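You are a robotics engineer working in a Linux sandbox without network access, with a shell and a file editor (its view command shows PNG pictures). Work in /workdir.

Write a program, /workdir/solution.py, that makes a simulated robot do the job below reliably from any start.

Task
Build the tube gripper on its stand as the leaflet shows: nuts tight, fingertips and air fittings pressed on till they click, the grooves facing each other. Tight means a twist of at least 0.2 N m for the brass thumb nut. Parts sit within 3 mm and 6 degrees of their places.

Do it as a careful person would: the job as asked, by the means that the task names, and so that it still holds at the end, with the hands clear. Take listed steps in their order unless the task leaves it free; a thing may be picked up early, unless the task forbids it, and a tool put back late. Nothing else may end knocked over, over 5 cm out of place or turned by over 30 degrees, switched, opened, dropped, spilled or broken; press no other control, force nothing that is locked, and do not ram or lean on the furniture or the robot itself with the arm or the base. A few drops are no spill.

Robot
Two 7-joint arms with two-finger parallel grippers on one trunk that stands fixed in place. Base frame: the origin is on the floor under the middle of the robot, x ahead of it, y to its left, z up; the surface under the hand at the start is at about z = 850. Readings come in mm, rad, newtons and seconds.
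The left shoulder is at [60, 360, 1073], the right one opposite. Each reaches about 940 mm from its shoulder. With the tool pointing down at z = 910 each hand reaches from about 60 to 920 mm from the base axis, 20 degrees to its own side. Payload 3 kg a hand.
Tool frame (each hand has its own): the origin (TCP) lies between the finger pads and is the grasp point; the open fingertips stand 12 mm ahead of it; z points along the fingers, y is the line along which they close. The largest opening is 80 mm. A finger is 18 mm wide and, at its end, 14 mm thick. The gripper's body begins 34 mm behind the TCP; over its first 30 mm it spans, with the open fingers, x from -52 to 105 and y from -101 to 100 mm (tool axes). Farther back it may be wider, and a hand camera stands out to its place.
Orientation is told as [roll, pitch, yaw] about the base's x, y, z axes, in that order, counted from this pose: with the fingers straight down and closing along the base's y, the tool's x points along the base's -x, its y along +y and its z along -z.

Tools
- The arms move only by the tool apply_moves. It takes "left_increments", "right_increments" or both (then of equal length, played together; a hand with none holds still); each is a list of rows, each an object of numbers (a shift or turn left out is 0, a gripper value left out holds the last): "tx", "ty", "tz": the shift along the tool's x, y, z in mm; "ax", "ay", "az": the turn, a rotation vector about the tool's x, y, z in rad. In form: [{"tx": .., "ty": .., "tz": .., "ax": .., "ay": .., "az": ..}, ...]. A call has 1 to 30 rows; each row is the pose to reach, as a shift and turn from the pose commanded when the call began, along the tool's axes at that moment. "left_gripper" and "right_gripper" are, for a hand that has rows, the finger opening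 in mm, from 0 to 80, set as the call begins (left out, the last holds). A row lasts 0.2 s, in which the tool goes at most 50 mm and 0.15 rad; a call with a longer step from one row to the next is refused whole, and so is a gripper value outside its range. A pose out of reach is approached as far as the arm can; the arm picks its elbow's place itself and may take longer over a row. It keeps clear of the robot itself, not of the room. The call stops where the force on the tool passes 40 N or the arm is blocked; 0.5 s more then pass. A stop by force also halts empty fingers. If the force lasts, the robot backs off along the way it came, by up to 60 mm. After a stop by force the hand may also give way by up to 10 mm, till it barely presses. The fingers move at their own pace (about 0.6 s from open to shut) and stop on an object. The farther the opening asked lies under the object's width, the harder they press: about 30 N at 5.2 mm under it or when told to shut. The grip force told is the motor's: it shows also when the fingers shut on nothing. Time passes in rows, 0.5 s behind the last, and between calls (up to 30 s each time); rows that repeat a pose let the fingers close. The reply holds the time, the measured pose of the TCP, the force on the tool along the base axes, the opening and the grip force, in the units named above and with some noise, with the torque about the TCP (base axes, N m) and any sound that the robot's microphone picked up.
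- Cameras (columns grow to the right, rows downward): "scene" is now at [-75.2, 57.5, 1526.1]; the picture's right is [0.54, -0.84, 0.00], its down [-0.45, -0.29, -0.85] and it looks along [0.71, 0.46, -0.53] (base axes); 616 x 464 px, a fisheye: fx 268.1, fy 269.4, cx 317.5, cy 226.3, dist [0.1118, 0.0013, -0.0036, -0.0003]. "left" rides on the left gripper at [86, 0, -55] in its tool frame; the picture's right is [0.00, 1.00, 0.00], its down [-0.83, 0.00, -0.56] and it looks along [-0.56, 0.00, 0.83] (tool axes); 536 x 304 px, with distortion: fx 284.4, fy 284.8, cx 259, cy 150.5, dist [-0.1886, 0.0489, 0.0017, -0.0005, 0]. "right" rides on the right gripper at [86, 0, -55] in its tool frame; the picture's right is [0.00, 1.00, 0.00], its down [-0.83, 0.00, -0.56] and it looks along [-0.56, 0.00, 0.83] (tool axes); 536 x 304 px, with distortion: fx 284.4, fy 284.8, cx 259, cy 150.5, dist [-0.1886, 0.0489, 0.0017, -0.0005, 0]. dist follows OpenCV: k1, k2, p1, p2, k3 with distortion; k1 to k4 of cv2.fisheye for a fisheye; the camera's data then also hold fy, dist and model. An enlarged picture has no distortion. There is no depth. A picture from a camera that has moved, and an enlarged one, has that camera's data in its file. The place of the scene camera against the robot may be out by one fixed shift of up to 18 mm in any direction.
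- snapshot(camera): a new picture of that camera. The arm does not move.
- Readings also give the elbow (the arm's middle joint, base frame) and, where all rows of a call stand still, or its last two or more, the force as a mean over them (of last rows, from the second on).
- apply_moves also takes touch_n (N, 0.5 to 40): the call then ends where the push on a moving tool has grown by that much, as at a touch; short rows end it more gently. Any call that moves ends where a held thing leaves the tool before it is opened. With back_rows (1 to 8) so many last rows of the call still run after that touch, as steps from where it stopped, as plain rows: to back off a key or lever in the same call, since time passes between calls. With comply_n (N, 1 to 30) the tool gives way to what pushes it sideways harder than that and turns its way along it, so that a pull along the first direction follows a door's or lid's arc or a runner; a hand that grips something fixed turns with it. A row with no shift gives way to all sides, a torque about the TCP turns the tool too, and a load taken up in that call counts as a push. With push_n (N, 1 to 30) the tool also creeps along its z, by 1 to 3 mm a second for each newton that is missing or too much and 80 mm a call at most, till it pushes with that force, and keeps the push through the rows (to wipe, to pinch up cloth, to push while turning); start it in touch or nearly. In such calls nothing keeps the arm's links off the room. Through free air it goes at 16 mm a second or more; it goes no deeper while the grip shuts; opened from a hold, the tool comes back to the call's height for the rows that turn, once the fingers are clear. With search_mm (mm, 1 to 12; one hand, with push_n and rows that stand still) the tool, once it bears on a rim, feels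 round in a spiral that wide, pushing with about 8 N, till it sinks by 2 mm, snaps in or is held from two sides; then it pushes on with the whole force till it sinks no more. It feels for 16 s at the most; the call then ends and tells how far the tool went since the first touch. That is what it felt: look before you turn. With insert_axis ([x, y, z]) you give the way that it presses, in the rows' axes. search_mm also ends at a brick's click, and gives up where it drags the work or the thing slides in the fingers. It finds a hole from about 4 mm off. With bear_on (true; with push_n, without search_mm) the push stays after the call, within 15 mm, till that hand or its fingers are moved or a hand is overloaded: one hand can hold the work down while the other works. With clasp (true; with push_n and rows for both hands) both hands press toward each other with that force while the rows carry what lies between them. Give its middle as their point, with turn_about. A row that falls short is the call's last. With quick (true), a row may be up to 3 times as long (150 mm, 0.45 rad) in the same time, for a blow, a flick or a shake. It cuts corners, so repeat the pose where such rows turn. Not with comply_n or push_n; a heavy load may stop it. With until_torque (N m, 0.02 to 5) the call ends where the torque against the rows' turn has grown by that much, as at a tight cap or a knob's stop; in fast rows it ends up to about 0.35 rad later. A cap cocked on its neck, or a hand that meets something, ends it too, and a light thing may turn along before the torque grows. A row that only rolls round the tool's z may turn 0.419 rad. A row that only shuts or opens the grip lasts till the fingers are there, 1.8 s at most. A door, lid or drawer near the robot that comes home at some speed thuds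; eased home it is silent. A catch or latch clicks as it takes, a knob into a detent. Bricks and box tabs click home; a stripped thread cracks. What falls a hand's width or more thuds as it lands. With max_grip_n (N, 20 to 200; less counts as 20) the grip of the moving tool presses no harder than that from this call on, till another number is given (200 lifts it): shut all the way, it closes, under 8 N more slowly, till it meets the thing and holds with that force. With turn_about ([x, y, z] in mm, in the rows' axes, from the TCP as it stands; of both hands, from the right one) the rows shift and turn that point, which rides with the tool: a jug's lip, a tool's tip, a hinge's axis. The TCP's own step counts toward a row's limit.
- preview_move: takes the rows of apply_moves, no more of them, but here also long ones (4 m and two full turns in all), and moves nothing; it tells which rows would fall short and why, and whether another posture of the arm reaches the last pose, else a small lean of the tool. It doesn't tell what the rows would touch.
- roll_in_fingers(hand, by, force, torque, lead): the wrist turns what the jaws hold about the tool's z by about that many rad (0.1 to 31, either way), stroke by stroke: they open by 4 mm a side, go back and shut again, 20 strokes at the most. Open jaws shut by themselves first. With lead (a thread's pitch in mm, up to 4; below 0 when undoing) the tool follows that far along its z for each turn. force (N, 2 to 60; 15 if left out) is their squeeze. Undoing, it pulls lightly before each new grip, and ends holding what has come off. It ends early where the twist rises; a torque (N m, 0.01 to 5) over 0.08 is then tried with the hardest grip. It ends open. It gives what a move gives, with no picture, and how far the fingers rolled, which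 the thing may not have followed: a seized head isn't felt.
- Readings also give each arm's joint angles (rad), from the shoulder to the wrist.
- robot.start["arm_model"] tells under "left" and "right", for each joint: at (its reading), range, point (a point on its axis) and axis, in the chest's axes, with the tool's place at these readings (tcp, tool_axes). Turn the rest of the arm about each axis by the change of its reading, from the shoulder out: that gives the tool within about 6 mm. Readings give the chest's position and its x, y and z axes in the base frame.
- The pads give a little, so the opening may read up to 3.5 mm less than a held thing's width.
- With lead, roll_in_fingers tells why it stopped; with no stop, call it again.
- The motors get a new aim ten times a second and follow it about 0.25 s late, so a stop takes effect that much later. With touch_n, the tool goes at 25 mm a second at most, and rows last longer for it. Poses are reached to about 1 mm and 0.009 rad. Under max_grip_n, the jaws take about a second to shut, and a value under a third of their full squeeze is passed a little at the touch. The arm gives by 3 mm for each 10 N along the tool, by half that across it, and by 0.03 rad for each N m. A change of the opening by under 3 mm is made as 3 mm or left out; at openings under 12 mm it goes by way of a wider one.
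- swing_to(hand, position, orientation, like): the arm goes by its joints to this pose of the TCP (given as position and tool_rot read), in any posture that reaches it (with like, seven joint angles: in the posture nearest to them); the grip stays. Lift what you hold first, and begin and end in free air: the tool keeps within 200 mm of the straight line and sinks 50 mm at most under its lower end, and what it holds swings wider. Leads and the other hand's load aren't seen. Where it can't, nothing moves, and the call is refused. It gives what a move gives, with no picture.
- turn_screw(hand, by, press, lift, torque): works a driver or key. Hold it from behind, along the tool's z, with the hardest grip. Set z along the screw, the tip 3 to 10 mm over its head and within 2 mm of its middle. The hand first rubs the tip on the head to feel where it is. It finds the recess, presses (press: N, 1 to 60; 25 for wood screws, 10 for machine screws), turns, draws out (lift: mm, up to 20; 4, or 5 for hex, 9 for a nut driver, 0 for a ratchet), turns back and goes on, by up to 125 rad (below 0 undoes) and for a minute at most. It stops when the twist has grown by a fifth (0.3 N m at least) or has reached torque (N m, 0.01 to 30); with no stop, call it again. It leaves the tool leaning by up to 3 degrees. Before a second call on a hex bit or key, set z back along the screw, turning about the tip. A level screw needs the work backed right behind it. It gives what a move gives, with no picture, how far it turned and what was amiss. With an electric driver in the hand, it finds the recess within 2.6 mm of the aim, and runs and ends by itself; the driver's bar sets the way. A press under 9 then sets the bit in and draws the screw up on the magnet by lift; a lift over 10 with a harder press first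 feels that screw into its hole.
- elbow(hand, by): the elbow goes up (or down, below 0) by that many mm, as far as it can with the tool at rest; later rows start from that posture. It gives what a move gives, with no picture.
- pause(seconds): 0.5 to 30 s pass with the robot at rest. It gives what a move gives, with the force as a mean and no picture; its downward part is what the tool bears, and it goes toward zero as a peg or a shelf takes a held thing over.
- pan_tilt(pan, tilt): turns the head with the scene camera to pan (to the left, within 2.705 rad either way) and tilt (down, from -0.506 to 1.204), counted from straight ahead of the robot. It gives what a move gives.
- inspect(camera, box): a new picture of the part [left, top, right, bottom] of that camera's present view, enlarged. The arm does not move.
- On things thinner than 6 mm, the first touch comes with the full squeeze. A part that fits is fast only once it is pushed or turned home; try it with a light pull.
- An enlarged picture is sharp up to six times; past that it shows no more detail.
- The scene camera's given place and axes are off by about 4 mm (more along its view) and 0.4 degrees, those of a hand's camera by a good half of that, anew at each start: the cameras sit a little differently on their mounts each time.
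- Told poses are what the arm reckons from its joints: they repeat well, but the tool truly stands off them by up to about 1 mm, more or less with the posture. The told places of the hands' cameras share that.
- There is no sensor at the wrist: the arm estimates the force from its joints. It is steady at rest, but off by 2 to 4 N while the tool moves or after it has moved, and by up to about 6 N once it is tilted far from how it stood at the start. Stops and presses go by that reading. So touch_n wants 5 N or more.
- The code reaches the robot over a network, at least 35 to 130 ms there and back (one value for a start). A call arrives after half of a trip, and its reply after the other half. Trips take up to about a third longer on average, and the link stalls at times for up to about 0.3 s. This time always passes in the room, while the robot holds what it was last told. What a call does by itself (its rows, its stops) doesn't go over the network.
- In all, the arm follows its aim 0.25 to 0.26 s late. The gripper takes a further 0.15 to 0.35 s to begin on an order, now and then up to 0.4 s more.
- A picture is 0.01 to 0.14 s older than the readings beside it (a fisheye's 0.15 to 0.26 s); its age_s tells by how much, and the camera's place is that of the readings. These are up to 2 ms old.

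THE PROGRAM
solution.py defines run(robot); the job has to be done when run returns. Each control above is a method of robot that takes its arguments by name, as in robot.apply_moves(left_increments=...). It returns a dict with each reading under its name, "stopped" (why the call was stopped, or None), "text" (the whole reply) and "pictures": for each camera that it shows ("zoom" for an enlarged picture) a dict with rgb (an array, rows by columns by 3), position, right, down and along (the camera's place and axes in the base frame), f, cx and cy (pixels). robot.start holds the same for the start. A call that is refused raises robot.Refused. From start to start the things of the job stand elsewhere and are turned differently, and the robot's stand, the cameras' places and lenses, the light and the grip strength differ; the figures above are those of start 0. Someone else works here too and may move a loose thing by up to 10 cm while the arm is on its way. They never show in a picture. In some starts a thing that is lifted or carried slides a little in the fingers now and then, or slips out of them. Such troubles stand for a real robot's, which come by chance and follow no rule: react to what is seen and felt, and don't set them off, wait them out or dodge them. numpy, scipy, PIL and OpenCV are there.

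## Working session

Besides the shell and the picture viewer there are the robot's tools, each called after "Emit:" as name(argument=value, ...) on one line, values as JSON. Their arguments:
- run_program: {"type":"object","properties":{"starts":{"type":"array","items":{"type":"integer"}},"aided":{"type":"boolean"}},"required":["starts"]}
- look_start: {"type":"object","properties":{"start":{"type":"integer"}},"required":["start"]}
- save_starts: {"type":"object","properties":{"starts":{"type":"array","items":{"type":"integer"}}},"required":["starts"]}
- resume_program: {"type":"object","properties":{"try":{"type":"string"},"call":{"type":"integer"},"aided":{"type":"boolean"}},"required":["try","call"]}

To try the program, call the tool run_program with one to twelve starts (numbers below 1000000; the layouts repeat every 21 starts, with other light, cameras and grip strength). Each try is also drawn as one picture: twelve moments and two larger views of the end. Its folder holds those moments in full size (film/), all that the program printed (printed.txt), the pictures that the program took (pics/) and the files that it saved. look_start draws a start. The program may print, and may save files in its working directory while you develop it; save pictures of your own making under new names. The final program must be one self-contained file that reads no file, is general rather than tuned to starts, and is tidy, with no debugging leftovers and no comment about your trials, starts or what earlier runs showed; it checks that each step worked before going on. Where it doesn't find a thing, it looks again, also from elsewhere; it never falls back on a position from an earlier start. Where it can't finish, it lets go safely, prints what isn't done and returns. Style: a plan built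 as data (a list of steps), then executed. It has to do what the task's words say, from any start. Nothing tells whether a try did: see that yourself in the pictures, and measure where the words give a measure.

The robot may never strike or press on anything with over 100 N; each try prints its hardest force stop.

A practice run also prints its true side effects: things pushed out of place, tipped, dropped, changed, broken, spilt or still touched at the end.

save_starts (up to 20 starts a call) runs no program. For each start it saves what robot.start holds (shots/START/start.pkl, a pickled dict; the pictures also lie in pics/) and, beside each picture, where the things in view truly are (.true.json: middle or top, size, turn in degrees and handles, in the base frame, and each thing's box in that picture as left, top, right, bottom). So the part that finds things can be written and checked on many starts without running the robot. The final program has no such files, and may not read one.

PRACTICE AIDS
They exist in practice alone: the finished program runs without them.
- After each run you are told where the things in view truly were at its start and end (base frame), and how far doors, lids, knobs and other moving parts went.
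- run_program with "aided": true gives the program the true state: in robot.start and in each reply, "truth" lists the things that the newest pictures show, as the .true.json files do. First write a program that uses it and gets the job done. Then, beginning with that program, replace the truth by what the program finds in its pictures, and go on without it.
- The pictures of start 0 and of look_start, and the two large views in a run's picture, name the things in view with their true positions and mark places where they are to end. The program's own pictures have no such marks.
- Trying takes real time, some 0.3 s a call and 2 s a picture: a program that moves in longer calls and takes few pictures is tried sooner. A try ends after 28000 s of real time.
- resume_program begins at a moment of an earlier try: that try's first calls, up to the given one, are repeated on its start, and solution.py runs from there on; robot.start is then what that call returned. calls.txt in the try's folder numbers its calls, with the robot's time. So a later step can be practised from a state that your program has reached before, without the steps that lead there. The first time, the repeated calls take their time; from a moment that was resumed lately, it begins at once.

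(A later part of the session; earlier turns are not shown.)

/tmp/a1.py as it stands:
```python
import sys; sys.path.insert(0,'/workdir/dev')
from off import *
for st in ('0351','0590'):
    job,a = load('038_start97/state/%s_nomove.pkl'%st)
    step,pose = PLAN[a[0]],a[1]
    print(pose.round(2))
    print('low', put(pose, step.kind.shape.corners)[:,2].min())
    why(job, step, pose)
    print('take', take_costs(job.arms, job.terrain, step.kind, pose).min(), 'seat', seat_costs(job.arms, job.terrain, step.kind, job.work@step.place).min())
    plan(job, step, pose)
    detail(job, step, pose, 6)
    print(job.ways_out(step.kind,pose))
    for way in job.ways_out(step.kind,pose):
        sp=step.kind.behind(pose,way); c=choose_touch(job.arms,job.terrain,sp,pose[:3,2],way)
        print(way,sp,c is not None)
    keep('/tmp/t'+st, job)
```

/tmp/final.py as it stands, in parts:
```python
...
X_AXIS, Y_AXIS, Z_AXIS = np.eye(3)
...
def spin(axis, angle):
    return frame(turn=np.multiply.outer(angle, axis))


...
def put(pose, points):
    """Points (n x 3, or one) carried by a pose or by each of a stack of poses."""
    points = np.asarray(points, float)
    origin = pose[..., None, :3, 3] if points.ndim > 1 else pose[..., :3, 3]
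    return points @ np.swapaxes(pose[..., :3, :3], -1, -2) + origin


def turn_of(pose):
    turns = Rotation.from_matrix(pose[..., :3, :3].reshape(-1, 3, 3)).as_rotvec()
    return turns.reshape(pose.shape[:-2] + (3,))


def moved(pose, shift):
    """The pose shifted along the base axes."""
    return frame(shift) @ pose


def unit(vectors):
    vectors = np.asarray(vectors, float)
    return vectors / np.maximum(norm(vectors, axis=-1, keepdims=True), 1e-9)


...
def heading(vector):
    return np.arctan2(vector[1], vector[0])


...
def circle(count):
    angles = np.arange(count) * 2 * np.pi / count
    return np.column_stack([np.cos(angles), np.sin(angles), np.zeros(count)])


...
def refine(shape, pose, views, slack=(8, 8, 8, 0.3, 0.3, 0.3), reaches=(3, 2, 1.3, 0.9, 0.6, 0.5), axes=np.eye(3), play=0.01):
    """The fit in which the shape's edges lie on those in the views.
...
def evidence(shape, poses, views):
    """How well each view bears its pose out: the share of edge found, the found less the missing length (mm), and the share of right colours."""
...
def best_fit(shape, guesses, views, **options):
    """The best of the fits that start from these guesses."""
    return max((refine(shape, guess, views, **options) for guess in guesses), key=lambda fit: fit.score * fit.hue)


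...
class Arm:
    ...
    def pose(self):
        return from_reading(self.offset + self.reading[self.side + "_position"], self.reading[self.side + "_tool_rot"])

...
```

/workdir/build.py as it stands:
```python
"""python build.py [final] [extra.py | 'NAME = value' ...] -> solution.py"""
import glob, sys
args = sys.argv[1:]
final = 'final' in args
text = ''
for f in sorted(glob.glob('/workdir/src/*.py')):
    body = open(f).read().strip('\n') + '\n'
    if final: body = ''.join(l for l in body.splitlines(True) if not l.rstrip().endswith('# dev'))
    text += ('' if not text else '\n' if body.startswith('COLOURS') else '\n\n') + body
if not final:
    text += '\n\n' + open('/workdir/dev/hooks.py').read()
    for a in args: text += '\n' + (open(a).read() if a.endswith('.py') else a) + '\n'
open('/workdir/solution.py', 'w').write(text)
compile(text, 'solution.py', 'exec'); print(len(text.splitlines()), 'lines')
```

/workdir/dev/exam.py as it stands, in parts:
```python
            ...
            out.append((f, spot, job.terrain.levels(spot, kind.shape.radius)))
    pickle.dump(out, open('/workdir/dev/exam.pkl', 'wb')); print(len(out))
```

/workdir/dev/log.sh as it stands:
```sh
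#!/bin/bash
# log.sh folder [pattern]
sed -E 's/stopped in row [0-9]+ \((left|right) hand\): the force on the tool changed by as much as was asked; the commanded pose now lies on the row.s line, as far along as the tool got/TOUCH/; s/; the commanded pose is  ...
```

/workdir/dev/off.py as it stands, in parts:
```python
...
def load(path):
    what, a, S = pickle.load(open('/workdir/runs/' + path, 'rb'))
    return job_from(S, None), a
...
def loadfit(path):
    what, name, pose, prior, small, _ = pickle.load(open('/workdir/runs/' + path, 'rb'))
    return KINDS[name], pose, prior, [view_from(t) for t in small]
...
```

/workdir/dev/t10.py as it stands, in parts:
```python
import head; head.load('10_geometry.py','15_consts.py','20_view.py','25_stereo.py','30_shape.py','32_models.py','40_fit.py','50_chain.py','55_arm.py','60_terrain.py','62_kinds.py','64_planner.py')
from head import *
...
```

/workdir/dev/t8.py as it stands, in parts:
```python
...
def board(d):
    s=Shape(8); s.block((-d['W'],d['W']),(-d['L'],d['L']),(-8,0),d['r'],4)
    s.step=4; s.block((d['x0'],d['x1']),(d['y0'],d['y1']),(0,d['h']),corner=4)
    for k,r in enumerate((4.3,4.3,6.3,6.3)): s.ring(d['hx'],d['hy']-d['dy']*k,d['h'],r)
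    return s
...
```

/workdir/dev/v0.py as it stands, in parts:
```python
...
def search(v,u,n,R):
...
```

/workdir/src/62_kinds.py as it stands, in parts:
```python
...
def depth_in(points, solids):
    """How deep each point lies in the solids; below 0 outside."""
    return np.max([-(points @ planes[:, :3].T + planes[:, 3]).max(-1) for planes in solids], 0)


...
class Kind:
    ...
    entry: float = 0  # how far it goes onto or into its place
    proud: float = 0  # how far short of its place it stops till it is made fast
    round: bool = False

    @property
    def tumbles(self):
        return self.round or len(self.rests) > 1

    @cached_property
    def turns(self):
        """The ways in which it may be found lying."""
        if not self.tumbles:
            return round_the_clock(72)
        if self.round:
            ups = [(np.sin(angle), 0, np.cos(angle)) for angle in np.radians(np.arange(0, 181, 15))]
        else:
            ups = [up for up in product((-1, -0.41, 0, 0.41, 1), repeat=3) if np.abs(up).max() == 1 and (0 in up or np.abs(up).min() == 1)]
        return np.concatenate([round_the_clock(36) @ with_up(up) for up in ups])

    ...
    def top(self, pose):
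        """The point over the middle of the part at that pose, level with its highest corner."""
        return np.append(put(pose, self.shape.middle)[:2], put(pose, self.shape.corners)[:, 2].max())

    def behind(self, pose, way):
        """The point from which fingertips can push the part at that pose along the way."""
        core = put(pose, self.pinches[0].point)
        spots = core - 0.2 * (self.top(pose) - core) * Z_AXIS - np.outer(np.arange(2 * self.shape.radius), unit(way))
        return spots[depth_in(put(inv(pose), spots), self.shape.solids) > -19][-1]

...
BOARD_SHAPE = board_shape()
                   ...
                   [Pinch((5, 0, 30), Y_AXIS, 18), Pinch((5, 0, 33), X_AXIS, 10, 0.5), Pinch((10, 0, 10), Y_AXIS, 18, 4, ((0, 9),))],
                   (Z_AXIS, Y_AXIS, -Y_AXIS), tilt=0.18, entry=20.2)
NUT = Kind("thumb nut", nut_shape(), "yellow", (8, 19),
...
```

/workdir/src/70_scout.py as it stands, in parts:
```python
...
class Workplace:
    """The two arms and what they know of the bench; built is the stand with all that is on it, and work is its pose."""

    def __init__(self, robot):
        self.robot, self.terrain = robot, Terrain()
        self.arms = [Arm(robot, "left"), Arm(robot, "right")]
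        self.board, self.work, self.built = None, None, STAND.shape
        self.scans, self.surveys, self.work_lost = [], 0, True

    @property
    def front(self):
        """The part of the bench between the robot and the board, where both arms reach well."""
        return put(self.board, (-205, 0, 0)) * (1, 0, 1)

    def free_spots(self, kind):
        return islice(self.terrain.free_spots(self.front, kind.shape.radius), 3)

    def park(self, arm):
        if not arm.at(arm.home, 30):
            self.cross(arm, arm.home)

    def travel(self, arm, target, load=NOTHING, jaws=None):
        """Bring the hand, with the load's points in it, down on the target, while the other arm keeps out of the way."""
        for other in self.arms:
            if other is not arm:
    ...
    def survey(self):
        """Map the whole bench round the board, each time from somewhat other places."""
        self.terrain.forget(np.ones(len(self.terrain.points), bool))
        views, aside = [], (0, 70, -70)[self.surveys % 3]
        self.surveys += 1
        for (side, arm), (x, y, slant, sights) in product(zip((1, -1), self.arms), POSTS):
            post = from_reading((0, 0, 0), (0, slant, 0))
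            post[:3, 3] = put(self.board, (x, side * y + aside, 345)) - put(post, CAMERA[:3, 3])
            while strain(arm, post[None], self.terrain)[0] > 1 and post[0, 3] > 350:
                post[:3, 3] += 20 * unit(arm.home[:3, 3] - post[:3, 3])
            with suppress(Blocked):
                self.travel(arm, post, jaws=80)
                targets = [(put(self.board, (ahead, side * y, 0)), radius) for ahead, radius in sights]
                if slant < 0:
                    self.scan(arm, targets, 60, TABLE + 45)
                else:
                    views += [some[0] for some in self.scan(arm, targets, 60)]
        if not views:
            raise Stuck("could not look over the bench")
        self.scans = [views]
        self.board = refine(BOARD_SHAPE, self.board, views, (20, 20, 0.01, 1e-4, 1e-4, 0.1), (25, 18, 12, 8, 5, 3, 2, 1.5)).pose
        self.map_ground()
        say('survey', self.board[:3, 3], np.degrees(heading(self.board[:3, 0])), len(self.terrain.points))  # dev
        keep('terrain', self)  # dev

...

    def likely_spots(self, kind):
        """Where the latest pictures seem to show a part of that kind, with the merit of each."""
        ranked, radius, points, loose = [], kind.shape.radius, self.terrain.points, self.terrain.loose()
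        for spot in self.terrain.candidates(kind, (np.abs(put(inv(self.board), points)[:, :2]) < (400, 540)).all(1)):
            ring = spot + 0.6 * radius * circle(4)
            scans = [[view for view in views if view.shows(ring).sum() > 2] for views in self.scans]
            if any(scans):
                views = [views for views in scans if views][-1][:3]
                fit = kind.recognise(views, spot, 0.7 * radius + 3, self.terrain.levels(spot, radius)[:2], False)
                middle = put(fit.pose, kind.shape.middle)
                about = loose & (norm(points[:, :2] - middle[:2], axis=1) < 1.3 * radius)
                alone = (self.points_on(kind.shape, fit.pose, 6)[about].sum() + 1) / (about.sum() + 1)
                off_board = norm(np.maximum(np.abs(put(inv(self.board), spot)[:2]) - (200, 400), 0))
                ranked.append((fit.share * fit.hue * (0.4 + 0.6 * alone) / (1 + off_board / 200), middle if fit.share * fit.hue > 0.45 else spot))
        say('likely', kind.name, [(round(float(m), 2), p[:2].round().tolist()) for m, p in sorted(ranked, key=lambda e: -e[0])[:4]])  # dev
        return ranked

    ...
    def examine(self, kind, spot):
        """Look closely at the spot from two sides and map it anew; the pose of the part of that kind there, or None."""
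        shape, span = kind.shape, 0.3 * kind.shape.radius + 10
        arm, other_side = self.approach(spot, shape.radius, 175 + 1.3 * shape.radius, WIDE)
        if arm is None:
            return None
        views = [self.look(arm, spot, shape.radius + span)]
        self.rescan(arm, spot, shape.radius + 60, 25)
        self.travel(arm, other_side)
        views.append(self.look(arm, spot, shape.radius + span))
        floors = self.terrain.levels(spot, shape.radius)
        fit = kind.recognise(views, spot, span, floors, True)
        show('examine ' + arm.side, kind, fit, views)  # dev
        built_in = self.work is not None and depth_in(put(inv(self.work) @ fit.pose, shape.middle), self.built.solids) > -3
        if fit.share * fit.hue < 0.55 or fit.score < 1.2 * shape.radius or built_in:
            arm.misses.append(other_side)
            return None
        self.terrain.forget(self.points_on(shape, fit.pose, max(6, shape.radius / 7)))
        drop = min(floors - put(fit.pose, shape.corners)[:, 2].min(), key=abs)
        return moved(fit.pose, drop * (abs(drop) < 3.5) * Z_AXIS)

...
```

```bash
cd /workdir; cat > /tmp/c1.py <<'EOF'
import sys,glob,time,re; sys.path.insert(0,'/workdir/dev')
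from off import *
n=0
for f in sorted(glob.glob('/workdir/runs/03[1-8]_*/fits/*_examine.pkl')):
    try: kind,pose,prior,views=loadfit(f.split('runs/')[1])
    except Exception as e: continue
    solids=views[0].blinds[4:]
    if not solids: continue
    n+=1
    P=put(pose,kind.shape.edges[:,:3]); d=depth_in(P,solids)
    C=put(pose,np.array([p.mean(0) for p in kind.shape.pieces])); dc=depth_in(C,solids)
    core=depth_in(put(pose,kind.pinches[0].point),solids); mid=depth_in(put(pose,kind.shape.middle),solids)
    if (d>1.5).mean()>0.02 or core>-3 or mid>-3:
        sh,sc,col=evidence(kind.shape,[pose]*len(views),views)
        run,call=f.split('/')[3],int(f.split('/')[-1][:4])
        L=open('/workdir/runs/%s/log.txt'%run).read().split('\n')
        i=[k for k,l in enumerate(L) if l.startswith('%4d'%call) and 'examine' in l][0]
        m=re.search(r'share ([\d.]+) score ([-\d]+) col ([\d.]+)',L[i]); sh,sc,col=map(float,m.groups())
        acc = sh*min(1,col/.5)>=.55 and sc>=1.2*kind.shape.radius and mid<=-3
        if acc: print(run,call,kind.name,'sh %.2f sc %.0f'%(sh,sc),'deep %.2f d3 %.2f max %.1f core %.1f mid %.1f'%((d>1.5).mean(),(d>3).mean(),d.max(),core,mid),put(pose,kind.shape.middle).round(),pose[2,:3],'|',L[i+1][11:50])
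print(n)
EOF
python /tmp/c1.py | cut -c1-210
```

```text
038_start97 617 finger sh 0.88 sc 133 deep 0.06 d3 0.00 max 2.6 core 3.9 mid -14.9 [686.  36. 951.] [ 0.   -0.01  1.  ] |  NO MOVE
038_start97 649 finger sh 0.88 sc 120 deep 0.07 d3 0.00 max 2.4 core 3.9 mid -15.1 [686.  36. 950.] [ 0. -0.  1.] |  NO MOVE
038_start97 664 finger sh 0.86 sc 98 deep 0.08 d3 0.00 max 2.5 core 3.8 mid -15.0 [686.  36. 950.] [0. 0. 1.] |  NO MOVE
038_start97 678 finger sh 0.57 sc 54 deep 0.02 d3 0.00 max 2.3 core -7.2 mid -7.4 [644.  27. 901.] [ 0.    1.   -0.04] |  move right rest width 10 tcp in part [
038_start97 699 finger sh 0.59 sc 60 deep 0.06 d3 0.02 max 3.1 core -4.0 mid -4.1 [643.  27. 897.] [0. 1. 0.] |  move left rest width 10 tcp in part [ 
038_start97 719 finger sh 0.59 sc 60 deep 0.06 d3 0.03 max 3.1 core -5.0 mid -5.0 [643.  27. 898.] [0.   1.   0.01] |  move left rest width 10 tcp in part [ 
038_start97 733 finger sh 0.60 sc 64 deep 0.06 d3 0.03 max 3.3 core -4.4 mid -4.5 [643.  27. 898.] [0.01 1.   0.01] |  move right rest width 10 tcp in part [
038_start97 756 finger sh 0.59 sc 59 deep 0.06 d3 0.03 max 3.3 core -4.1 mid -4.2 [643.  27. 898.] [0.   1.   0.01] |  move left rest width 10 tcp in part [ 
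038_start97 794 finger sh 0.85 sc 122 deep 0.16 d3 0.01 max 3.3 core 2.7 mid -14.1 [687.  35. 951.] [ 0. -0.  1.] |  NO MOVE
038_start97 827 finger sh 0.82 sc 98 deep 0.16 d3 0.01 max 3.2 core 1.7 mid -13.0 [687.  34. 950.] [ 0. -0.  1.] |  NO MOVE
038_start97 859 finger sh 0.85 sc 97 deep 0.17 d3 0.01 max 3.1 core 1.7 mid -13.1 [686.  34. 951.] [0.   0.01 1.  ] |  NO MOVE
038_start97 892 finger sh 0.85 sc 102 deep 0.20 d3 0.01 max 3.2 core 1.9 mid -13.3 [687.  34. 950.] [0.   0.01 1.  ] |  NO MOVE
038_start97 924 finger sh 0.85 sc 91 deep 0.11 d3 0.00 max 2.6 core 2.1 mid -13.4 [686.  34. 950.] [0. 0. 1.] |  NO MOVE
038_start97 939 finger sh 0.78 sc 81 deep 0.12 d3 0.05 max 3.1 core 2.2 mid -13.5 [686.  34. 951.] [0.   0.01 1.  ] |  NO MOVE
038_start97 1035 finger sh 0.89 sc 132 deep 0.19 d3 0.00 max 2.8 core 2.4 mid -13.9 [687.  34. 950.] [ 0. -0.  1.] |  NO MOVE
038_start97 1068 finger sh 0.89 sc 132 deep 0.17 d3 0.00 max 2.7 core 2.6 mid -14.0 [687.  35. 950.] [ 0. -0.  1.] |  NO MOVE
1042
```

```bash
cd /workdir; cat > /tmp/b2.py <<'EOF'
import sys,glob,time; sys.path.insert(0,'/workdir/dev')
from off import *
rng=np.random.default_rng(0)
def fit_board(g,views):
    for reaches in ((25, 18, 12, 8, 5, 3, 2), (12, 8, 5, 3, 2, 1.5)):
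        guesses = moved(g, reaches[0] * np.vstack([circle(6), np.zeros(3)]))
        f = best_fit(BOARD_SHAPE, guesses, views, slack=(20, 20, 0.01, 1e-4, 1e-4, 0.1), reaches=reaches); g=f.pose
    return f
for run in ['038_start112','038_start97','038_start86','037_start91','037_start84','038_start88','036_start71','038_start92','038_start89','038_start95']:
    fs=sorted(glob.glob('/workdir/runs/%s/state/*_step.pkl'%run))
    if not fs: continue
    job,a=load(fs[0].split('runs/')[1]); views=job.scans[0]
    t0=time.time()
    ref=fit_board(job.board,views)
    print(run,len(views),'ref',ref.pose[:2,3],'%.2f'%np.degrees(heading(ref.pose[:3,0])),'share %.2f score %.0f'%(ref.share,ref.score),'t %.1f'%(time.time()-t0), 'stored', job.board[:2,3])
    N=10;es=[]
    for k in range(N):
        ang=rng.uniform(0,2*np.pi); g=moved(ref.pose@spin(Z_AXIS,rng.uniform(-.04,.04)),35*np.array([np.cos(ang),np.sin(ang),0]))
        f=fit_board(g,views)
        es.append(norm((f.pose-ref.pose)[:3,3])+300*norm(turn_of(f.pose@inv(ref.pose))))
    print('   ',np.round(es,1),flush=True)
EOF
python /tmp/b2.py; sed -i 's/if (d>1.5).mean()>0.02 or/if d.max()>1.5 or/' /tmp/c1.py; python /tmp/c1.py | grep -v start97 | cut -c1-210
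```

```text
038_start112 10 ref [707.54  58.42] 0.14 share 0.59 score 124 t 1.7 stored [730.72  58.18]
    [0.2 0.3 0.7 0.1 0.1 0.4 0.  0.1 0.2 0.1]
038_start97 10 ref [665.56  73.5 ] -1.03 share 0.59 score 133 t 2.0 stored [666.56  73.29]
    [0.2 0.1 0.1 0.  0.  0.1 0.2 0.1 0.1 0.1]
038_start86 10 ref [667.36 143.35] -3.01 share 0.64 score 153 t 1.7 stored [668.23 143.44]
    [0.6 0.1 0.6 0.6 0.5 0.6 0.4 0.5 0.5 0.6]
037_start91 10 ref [709.3   59.93] -0.39 share 0.62 score 148 t 1.9 stored [708.47  60.31]
    [0.4 0.1 0.4 0.6 0.5 0.4 0.5 0.4 0.7 0.1]
037_start84 10 ref [770.44 153.36] 0.65 share 0.67 score 172 t 1.8 stored [770.44 153.33]
    [0.1 0.1 0.1 0.1 0.1 0.1 0.1 0.  0.1 0.1]
038_start88 10 ref [594.6   52.12] -0.63 share 0.71 score 202 t 1.9 stored [595.26  52.07]
    [0.  0.  0.  0.2 0.2 0.2 0.2 0.  0.2 0. ]
036_start71 10 ref [607.97 209.79] -0.09 share 0.64 score 154 t 1.8 stored [609.52 209.55]
    [0.  0.  0.  0.  0.  0.1 0.  0.  0.  0. ]
038_start92 10 ref [608.36 209.08] 0.32 share 0.65 score 168 t 2.0 stored [608.35 209.1 ]
    [0.3 0.  0.  0.3 0.  0.4 0.4 0.1 0.  0.1]
038_start89 10 ref [609.34  57.45] 0.03 share 0.68 score 185 t 1.9 stored [611.04  56.88]
    [0. 0. 0. 0. 0. 0. 0. 0. 0. 0.]
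038_start95 10 ref [658.17  60.16] 0.08 share 0.73 score 212 t 1.9 stored [658.17  60.15]
    [0.  0.1 0.  0.1 0.  0.1 0.  0.1 0.  0. ]
1042
```

```bash
cd /workdir; cp -r src dev/src_038; cat dev/e.sh | head -30; dev/e.sh <<'EOF'
sub('70_scout.py', '''        self.board = refine(BOARD_SHAPE, self.board, views, (20, 20, 0.01, 1e-4, 1e-4, 0.1), (25, 18, 12, 8, 5, 3, 2, 1.5)).pose
''', '''        for reaches in ((25, 18, 12, 8, 5, 3, 2), (12, 8, 5, 3, 2, 1.5)):
            guesses = [self.board, *moved(self.board, reaches[0] * circle(6))]
            self.board = best_fit(BOARD_SHAPE, guesses, views, slack=(20, 20, 0.01, 1e-4, 1e-4, 0.1), reaches=reaches).pose
''')
sub('70_scout.py', '''    def likely_spots(self, kind):
''', '''    def merit(self, kind, fit):
        """How well the fit speaks for a loose part: less so if it cuts into the work, and not at all if it is a piece of the work."""
        if self.work is None:
            return fit.share * fit.hue
        pose, shape = inv(self.work) @ fit.pose, kind.shape
        core, edges = (depth_in(put(pose, points), self.built.solids).max() for points in ([shape.middle, kind.core], shape.edges[:, :3]))
        return fit.share * fit.hue * (0 if core > -3 else 0.8 if edges > 1.5 else 1)

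    def likely_spots(self, kind):
''')
sub('70_scout.py', '''                ranked.append((fit.share * fit.hue * (0.4 + 0.6 * alone) / (1 + off_board / 200), middle if fit.share * fit.hue > 0.45 else spot))
''', '''                merit = self.merit(kind, fit)
                ranked.append((merit * (0.4 + 0.6 * alone) / (1 + off_board / 200), middle if merit > 0.45 else spot))
''')
sub('70_scout.py', '''        built_in = self.work is not None and depth_in(put(inv(self.work) @ fit.pose, shape.middle), self.built.solids) > -3
        if fit.share * fit.hue < 0.55 or fit.score < 1.2 * shape.radius or built_in:
''', '''        if self.merit(kind, fit) < 0.55 or fit.score < 1.2 * shape.radius:
''')
sub('62_kinds.py', '''    @cached_property
    def turns(self):
''', '''    @property
    def core(self):
        """A point well inside it."""
        return self.pinches[0].point

    @cached_property
    def turns(self):
''')
sub('62_kinds.py', '''        core = put(pose, self.pinches[0].point)
        spots = core - 0.2 * (self.top(pose) - core) * Z_AXIS - np.outer(np.arange(2 * self.shape.radius), unit(way))
''', '''        core = put(pose, self.core)
        level = max(core[2] - 0.2 * (self.top(pose) - core)[2], put(pose, self.shape.corners)[:, 2].min() + 3.5)
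        spots = np.append(core[:2], level) - np.outer(np.arange(2 * self.shape.radius), unit(way))
''')
sub('62_kinds.py', '''(Z_AXIS, Y_AXIS, -Y_AXIS), tilt=0.18, entry=20.2)''', '''(Z_AXIS, X_AXIS, Y_AXIS, -Y_AXIS), tilt=0.18, entry=20.2)''')
EOF
python build.py; python /tmp/a1.py | grep -v head/slant; cat dev/t40.py
```

```text
#!/bin/bash
# runs an edit script from stdin with sub/span at hand
cd /workdir/dev && { echo 'from ed import *'; cat; } | python -
1986 lines
[[ -0.     0.98  -0.21 580.6 ]
 [  0.     0.21   0.98 -28.42]
 [  1.     0.    -0.   858.88]
 [  0.     0.     0.     1.  ]]
low 859.0114135742188
take left 1 min 2.0 {-75: (40, 40)}
take right 1 min 2.1 {-75: (40, 40)}
seat left 22 min 0.0 {-90: (0, 0), 0: (0, 0), 180: (0, 0)}
seat right 22 min 0.1 {0: (0, 0), 90: (0, 0), 180: (0, 0)}
take 2.0350156 seat 0.04811855
   0     0s move left rest width 18 tcp in part [16.9  0.   4.2] pick [ 40. -78.] put [  30. -135.] to [409.  88. 858.] up [ 0.98  0.   -0.18] cpu 3 mem 146
left
right
[array([-15.22,  36.74,   0.  ]), array([-28.12,  28.12,   0.  ]), array([-15.22, -36.74,   0.  ]), array([-28.12, -28.12,   0.  ]), array([ 0.  , 39.77,  0.  ]), array([15.22, 36.74,  0.  ])]
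[-15.22  36.74   0.  ] [593.   -44.37 862.51] False
[-28.12  28.12   0.  ] [609.61 -34.45 862.51] True
[-15.22 -36.74   0.  ] [590.33  39.71 862.51] True
[-28.12 -28.12   0.  ] [596.88  23.53 862.51] True
[ 0.   39.77  0.  ] [574.25 -49.09 862.51] True
[15.22 36.74  0.  ] [555.88 -43.44 862.51] True
[[  0.     0.98  -0.21 580.58]
 [  0.     0.21   0.98 -28.65]
 [  1.    -0.    -0.   858.87]
 [  0.     0.     0.     1.  ]]
low 859.0077514648438
take left 1 min 0.7 {-75: (40, 40)}
take right 1 min 0.8 {-75: (40, 40)}
seat left 14 min 0.1 {-90: (0, 0), 0: (0, 0), 180: (0, 0)}
seat right 14 min 0.1 {0: (0, 0), 90: (0, 0), 180: (0, 0)}
take 0.72783875 seat 0.09039473
   0     0s move left rest width 18 tcp in part [16.9  0.   4.2] pick [ 40. -78.] put [  30. -135.] to [419.  78. 858.] up [ 0.98  0.   -0.18] cpu 6 mem 149
left
right
[array([-15.22,  36.74,   0.  ]), array([-28.12,  28.12,   0.  ]), array([-15.22, -36.74,   0.  ]), array([-28.12, -28.12,   0.  ]), array([ 0.  , 39.77,  0.  ]), array([15.22, 36.74,  0.  ])]
[-15.22  36.74   0.  ] [593.03 -44.59 862.51] False
[-28.12  28.12   0.  ] [609.64 -34.67 862.51] True
[-15.22 -36.74   0.  ] [590.35  39.48 862.51] True
[-28.12 -28.12   0.  ] [596.91  23.31 862.51] True
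[ 0.   39.77  0.  ] [574.28 -49.32 862.51] True
[15.22 36.74  0.  ] [555.91 -43.66 862.51] True
from off import *
import sys,time
def stable(kind):
    c=kind.shape.corners; h=ConvexHull(c)
    # centre of mass from solids by sampling
    lo,hi=c.min(0),c.max(0); P=np.random.default_rng(0).uniform(lo,hi,(20000,3)); com=P[depth_in(P,kind.shape.solids)>0].mean(0)
    ups=[]
    for eq in h.equations:
        n=eq[:3]; d=-(n@com+eq[3]); foot=com+d*n
        if (h.equations[:,:3]@foot+h.equations[:,3]).max()<1e-3:
            u=-n
            if kind.round: u=np.array([np.hypot(*u[:2]),0,u[2]])
            if all(u@v<0.99 for v in ups): ups.append(u)
    return ups
for path,idx in (('032_start59/state/0157_step.pkl',2),('032_start59/state/0436_step.pkl',4),('032_start59/state/0692_step.pkl',6),('032_start59/state/0880_step.pkl',8),('032_start59/state/0880_step.pkl',9)):
    job,a=load(path); step=PLAN[idx]; kind=step.kind; place=job.work@step.place
    spot=next(job.free_spots(kind))
    for up in stable(kind):
        out=[]
        for yaw in (0,2.0):
            pose=kind.resting((spin(Z_AXIS,yaw)@with_up(up))[None],spot)[0]
            seq=[]
            for _ in range(6):
                m=choose_move(job.arms,job.terrain,kind,pose,place,job.free_spots(kind),False)
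                if m is None: seq.append('NONE'); break
                if m.final: seq.append('final'); break
                u=m.target[2,:3]
                r=max([s*r for r in kind.rests for s in ((1,-1) if kind.round and not r[2] else (1,))],key=lambda r:r@u if not kind.round or r[2] else np.hypot(*u[:2]))
                if kind.round and not r[2]: r=unit(u*(1,1,0))
                pose=kind.resting(tipped_to(m.target,r,Z_AXIS)[None],np.append(put(m.target,kind.shape.middle)[:2],job.terrain.under(m.target[:3,3],0)[2]))[0]
                seq.append(str(u.round(1).tolist()))
            out.append(seq)
        print(kind.name,up.round(2),out,flush=True)
```

```bash
cd /workdir/dev; python t40.py | cut -c1-200; cd ..; python build.py dev/x_step.py "STATE='/workdir/runs/038_start97/state/0581_step.pkl'" "COUNT=1"; cat dev/x_step.py
```

```text
finger [1. 0. 0.] [['[0.2, 0.0, 1.0]', 'final'], ['[0.2, 0.0, 1.0]', 'final']]
finger [-0.01  1.   -0.  ] [['[0.0, 0.2, 1.0]', 'final'], ['[0.0, 0.2, 1.0]', 'final']]
finger [-0. -0.  1.] [['final'], ['final']]
finger [-0.01 -1.    0.  ] [['[0.0, -0.2, 1.0]', 'final'], ['[0.0, -0.2, 1.0]', 'final']]
finger [-0.68  0.   -0.74] [['NONE'], ['NONE']]
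thumb nut [ 1.  0. -0.] [['[0.3, 0.0, 0.9]', 'final'], ['[0.3, 0.0, 0.9]', 'final']]
thumb nut [ 0.  0. -1.] [['[0.9, 0.0, -0.3]', '[0.3, 0.0, 0.9]', 'final'], ['[0.9, 0.0, -0.3]', '[0.3, 0.0, 0.9]', 'final']]
thumb nut [0.59 0.   0.8 ] [['final'], ['final']]
thumb nut [0. 0. 1.] [['final'], ['final']]
fingertip [-0. -0.  1.] [['final'], ['final']]
fingertip [-1.  0. -0.] [['[-1.0, 0.0, 0.0]', '[-0.3, 0.0, 0.9]', 'final'], ['[-0.3, 0.0, 0.9]', 'final']]
fingertip [-0.  1.  0.] [['[0.0, 0.3, 0.9]', 'final'], ['[0.0, 0.3, 0.9]', 'final']]
fingertip [1. 0. 0.] [['[0.3, 0.0, 0.9]', 'final'], ['[0.3, 0.0, 0.9]', 'final']]
fingertip [ 0. -0. -1.] [['[0.9, 0.0, -0.3]', '[0.3, 0.0, 0.9]', 'final'], ['[0.9, 0.0, -0.3]', '[0.3, 0.0, 0.9]', 'final']]
fingertip [-0. -1.  0.] [['[0.0, -0.3, 0.9]', 'final'], ['[0.0, -0.3, 0.9]', 'final']]
air fitting [ 1.  0. -0.] [['final'], ['final']]
air fitting [0. 0. 1.] [['final'], ['final']]
air fitting [ 0.  0. -1.] [['[-0.9, -0.0, -0.3]', 'final'], ['[-0.9, -0.0, -0.3]', 'final']]
jaw sensor [1.   0.   0.04] [['final'], ['final']]
jaw sensor [0. 0. 1.] [['final'], ['final']]
jaw sensor [ 0.  0. -1.] [['[1.0, 0.0, 0.0]', 'final'], ['[1.0, 0.0, 0.0]', 'final']]
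2014 lines
def resume(robot, path):
    robot = Counted(robot)
    what, a, S = pickle.load(open(path, 'rb'))
    DEV['calls'] = int(os.path.basename(path)[:4])
    job = job_from(S, robot)
    for arm in job.arms: arm.reading = robot.start
    if what == 'over':
        i, m, held, home = a
        m['arm'] = job.arms[m['arm']]
        return robot, job, PLAN[i], Move(**m), held, home
    return robot, job, a
def brief(r):
    return ' | '.join(l for l in r['text'].split('\n') if not any(k in l for k in ('joint angles', 'elbow', 'chest', 'head pan', 'left_' if SIDE == 'right' else 'right_')))
SIDE = 'right'
def run(robot):
    robot, job, a = resume(robot, STATE)
    for step in PLAN[a[0]:a[0] + COUNT]:
        say('=====', step.name)
        try: job.do(step)
        except Stuck as e:
            say('FAILED', e); print('FAILED', e); checkpoint(job, 'stuck'); break
    job.clear_off()
```

Emit:
resume_program(try="038_start97", call=581)

```text
start 97: the program ran to its end; ended at 1241 s after 92 calls; force stops 0; side effects: none; picture: runs/039_start97/film.png
truly, at the start (base frame, mm): service stand middle [674.0, 75.0, 873.0], turned -91.0 degrees; gripper body middle [748.0, 347.0, 891.0], turned 118.0 degrees; gripper finger middle [551.0, 220.0, 885.0], turned 147.0 degrees; jaw sensor middle [637.0, -199.0, 879.0], turned 139.0 degrees; gripper finger middle [629.0, 272.0, 885.0], turned 166.0 degrees; jaw sensor middle [516.0, -121.0, 871.0], turned -123.0 degrees; grooved fingertip middle [716.0, -142.0, 869.0], turned -32.0 degrees; brass thumb nut middle [789.0, 12.0, 866.0], turned -80.0 degrees; air fitting middle [513.0, 7.0, 857.0], turned 16.0 degrees; grooved fingertip middle [815.0, -78.0, 860.0], turned 62.0 degrees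; brass thumb nut middle [807.0, 63.0, 863.0], turned 86.0 degrees; air fitting middle [549.0, -270.0, 857.0], turned -148.0 degrees; gripper kit board middle [666.0, 75.0, 860.0], turned -91.0 degrees; gripper leaflet middle [950.0, 117.0, 983.0], turned -91.0 degrees; blank tube middle [571.0, 526.0, 905.0], turned -90.0 degrees
truly, at the end (base frame, mm): service stand middle [674.0, 75.0, 873.0], turned -91.0 degrees; gripper body middle [670.0, 75.0, 908.0], turned -91.0 degrees; gripper finger middle [685.0, 37.0, 949.0], turned -91.0 degrees; jaw sensor middle [637.0, -199.0, 879.0], turned 139.0 degrees; gripper finger middle [687.0, 114.0, 949.0], turned 89.0 degrees; jaw sensor middle [516.0, -121.0, 871.0], turned -123.0 degrees; grooved fingertip middle [716.0, -142.0, 869.0], turned -32.0 degrees; brass thumb nut middle [789.0, 12.0, 866.0], turned -80.0 degrees; air fitting middle [513.0, 7.0, 857.0], turned 16.0 degrees; grooved fingertip middle [815.0, -78.0, 860.0], turned 62.0 degrees; brass thumb nut middle [431.0, 1.0, 863.0], turned 90.0 degrees; air fitting middle [549.0, -270.0, 857.0], turned -148.0 degrees; blank tube middle [571.0, 526.0, 905.0], turned -90.0 degrees; sample tube middle [571.0, 578.0, 905.0], turned -90.0 degrees; glass test tube middle [597.0, 577.0, 905.0], turned -90.0 degrees; cream tube rack middle [585.0, 590.0, 881.0], turned -90.0 degrees
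```

```bash
cd /workdir; W=200 dev/log.sh 039_start97; python build.py
```

```text
 581 0s ===== left finger
 581 0s likely finger [(0.7, [577.0, -4.0]), (0.29, [881.0, 301.0]), (0.28, [799.0, -412.0]), (0.28, [596.0, -128.0])]
 590 1074s examine right finger 0.74 score 102 at [574.8 -2.1 886.2] up [1. -0. -0.] low 858.6
 590 1074s move left rest width 18 tcp in part [16.9 0. 4.2] pick [40. -78.] put [30. -135.] to [419. 78. 858.] up [0.98 0. -0.18] cpu 27 mem 157
 597 1102s pregrasp finger 0.87 score 102 at [576.1 -2.7 886.3] up [1. -0.01 -0. ] low 858.6 d [1.39 -0.64 -0.38] [-0.2 0.2 0.3] deg
 602 1111s descent None [-0.58 -0.44 0.65] gap 17.7 18
 606 1117s in hand finger 0.90 score 98 at [441.4 99.9 895.8] up [0.98 -0. -0.18] low 865.9 d [0.32 -0.06 -1.35] [0.2 -0.1 -0.1] deg
 619 1136s examine left finger 0.75 score 107 at [436.1 96.5 878.4] up [1. 0. -0.] low 850.7
 619 1136s move left rest width 18 tcp in part [17.8 0. 14.5] pick [-30. -138.] put [50. 45.] to [435. 94. 851.] up [0.18 0. 0.98] cpu 34 mem 161
 622 1146s pregrasp finger 0.80 score 124 at [435.7 96.7 878.3] up [1. -0. -0.] low 850.6 d [-0.43 0.19 -0.38] [0.1 -0. 0. ] deg
 627 1154s descent None [-0.86 0.45 -0.28] gap 17.3 18
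 632 1164s in hand finger 0.82 score 81 at [451.3 109.9 897.8] up [0.18 -0.01 0.98] low 866.3 d [0.11 0.32 -0.08] [-0.6 -0.4 0.4] deg
 645 1183s examine left finger 0.79 score 134 at [453.4 113.5 878. ] up [-0. -0. 1.] low 851.0
 645 1183s move right final width 18 tcp in part [5. 0. 32.] pick [0. 45.] put [-0. 89.] to [686. 87. 921.] up [0. 0. 1.] cpu 38 mem 165
 652 1203s pregrasp finger 0.65 score 51 at [452.7 114.5 877.3] up [-0. -0. 1.] low 850.2 d [-0.72 0.95 -0.79] [0. 0. -0.2] deg
 655 1209s descent None [0.09 0.17 0.13] gap 17.3 18
 659 1215s work 0.69 score 243 at [672.8 75.7 917. ] up [0. 0. 1.] low 858.7 d [-0.26 -0.11 0.18] [-0.1 -0. -0.2] deg
 661 1217s in hand finger 0.75 score 52 at [686.4 114.6 978.4] up [0.01 -0.01 1. ] low 951.0 d [0.11 0.35 -0.9 ] [0.8 -0.3 -0.2] deg
 661 1217s room 20.9
 665 1224s lower None [0.26 -0.05 -0.07] [-1.2, -0.4, 4.1]
 668 1228s work 0.68 score 178 at [672.9 75.6 917.4] up [0. 0. 1.] low 859.0 d [0.11 -0.09 0.37] [-0. -0. -0.] deg
 668 1228s seat finger 0.75 score 51 at [686.5 114.1 948.5] up [0. 0. 1.] low 921.5 d [0.3 -0.02 -0.17] [0.1 0.2 0.1] deg
 673 1241s swung right [-0.2 -0.58 -0.08 2.3 -0.04 1.42 -0.26]
1986 lines
```

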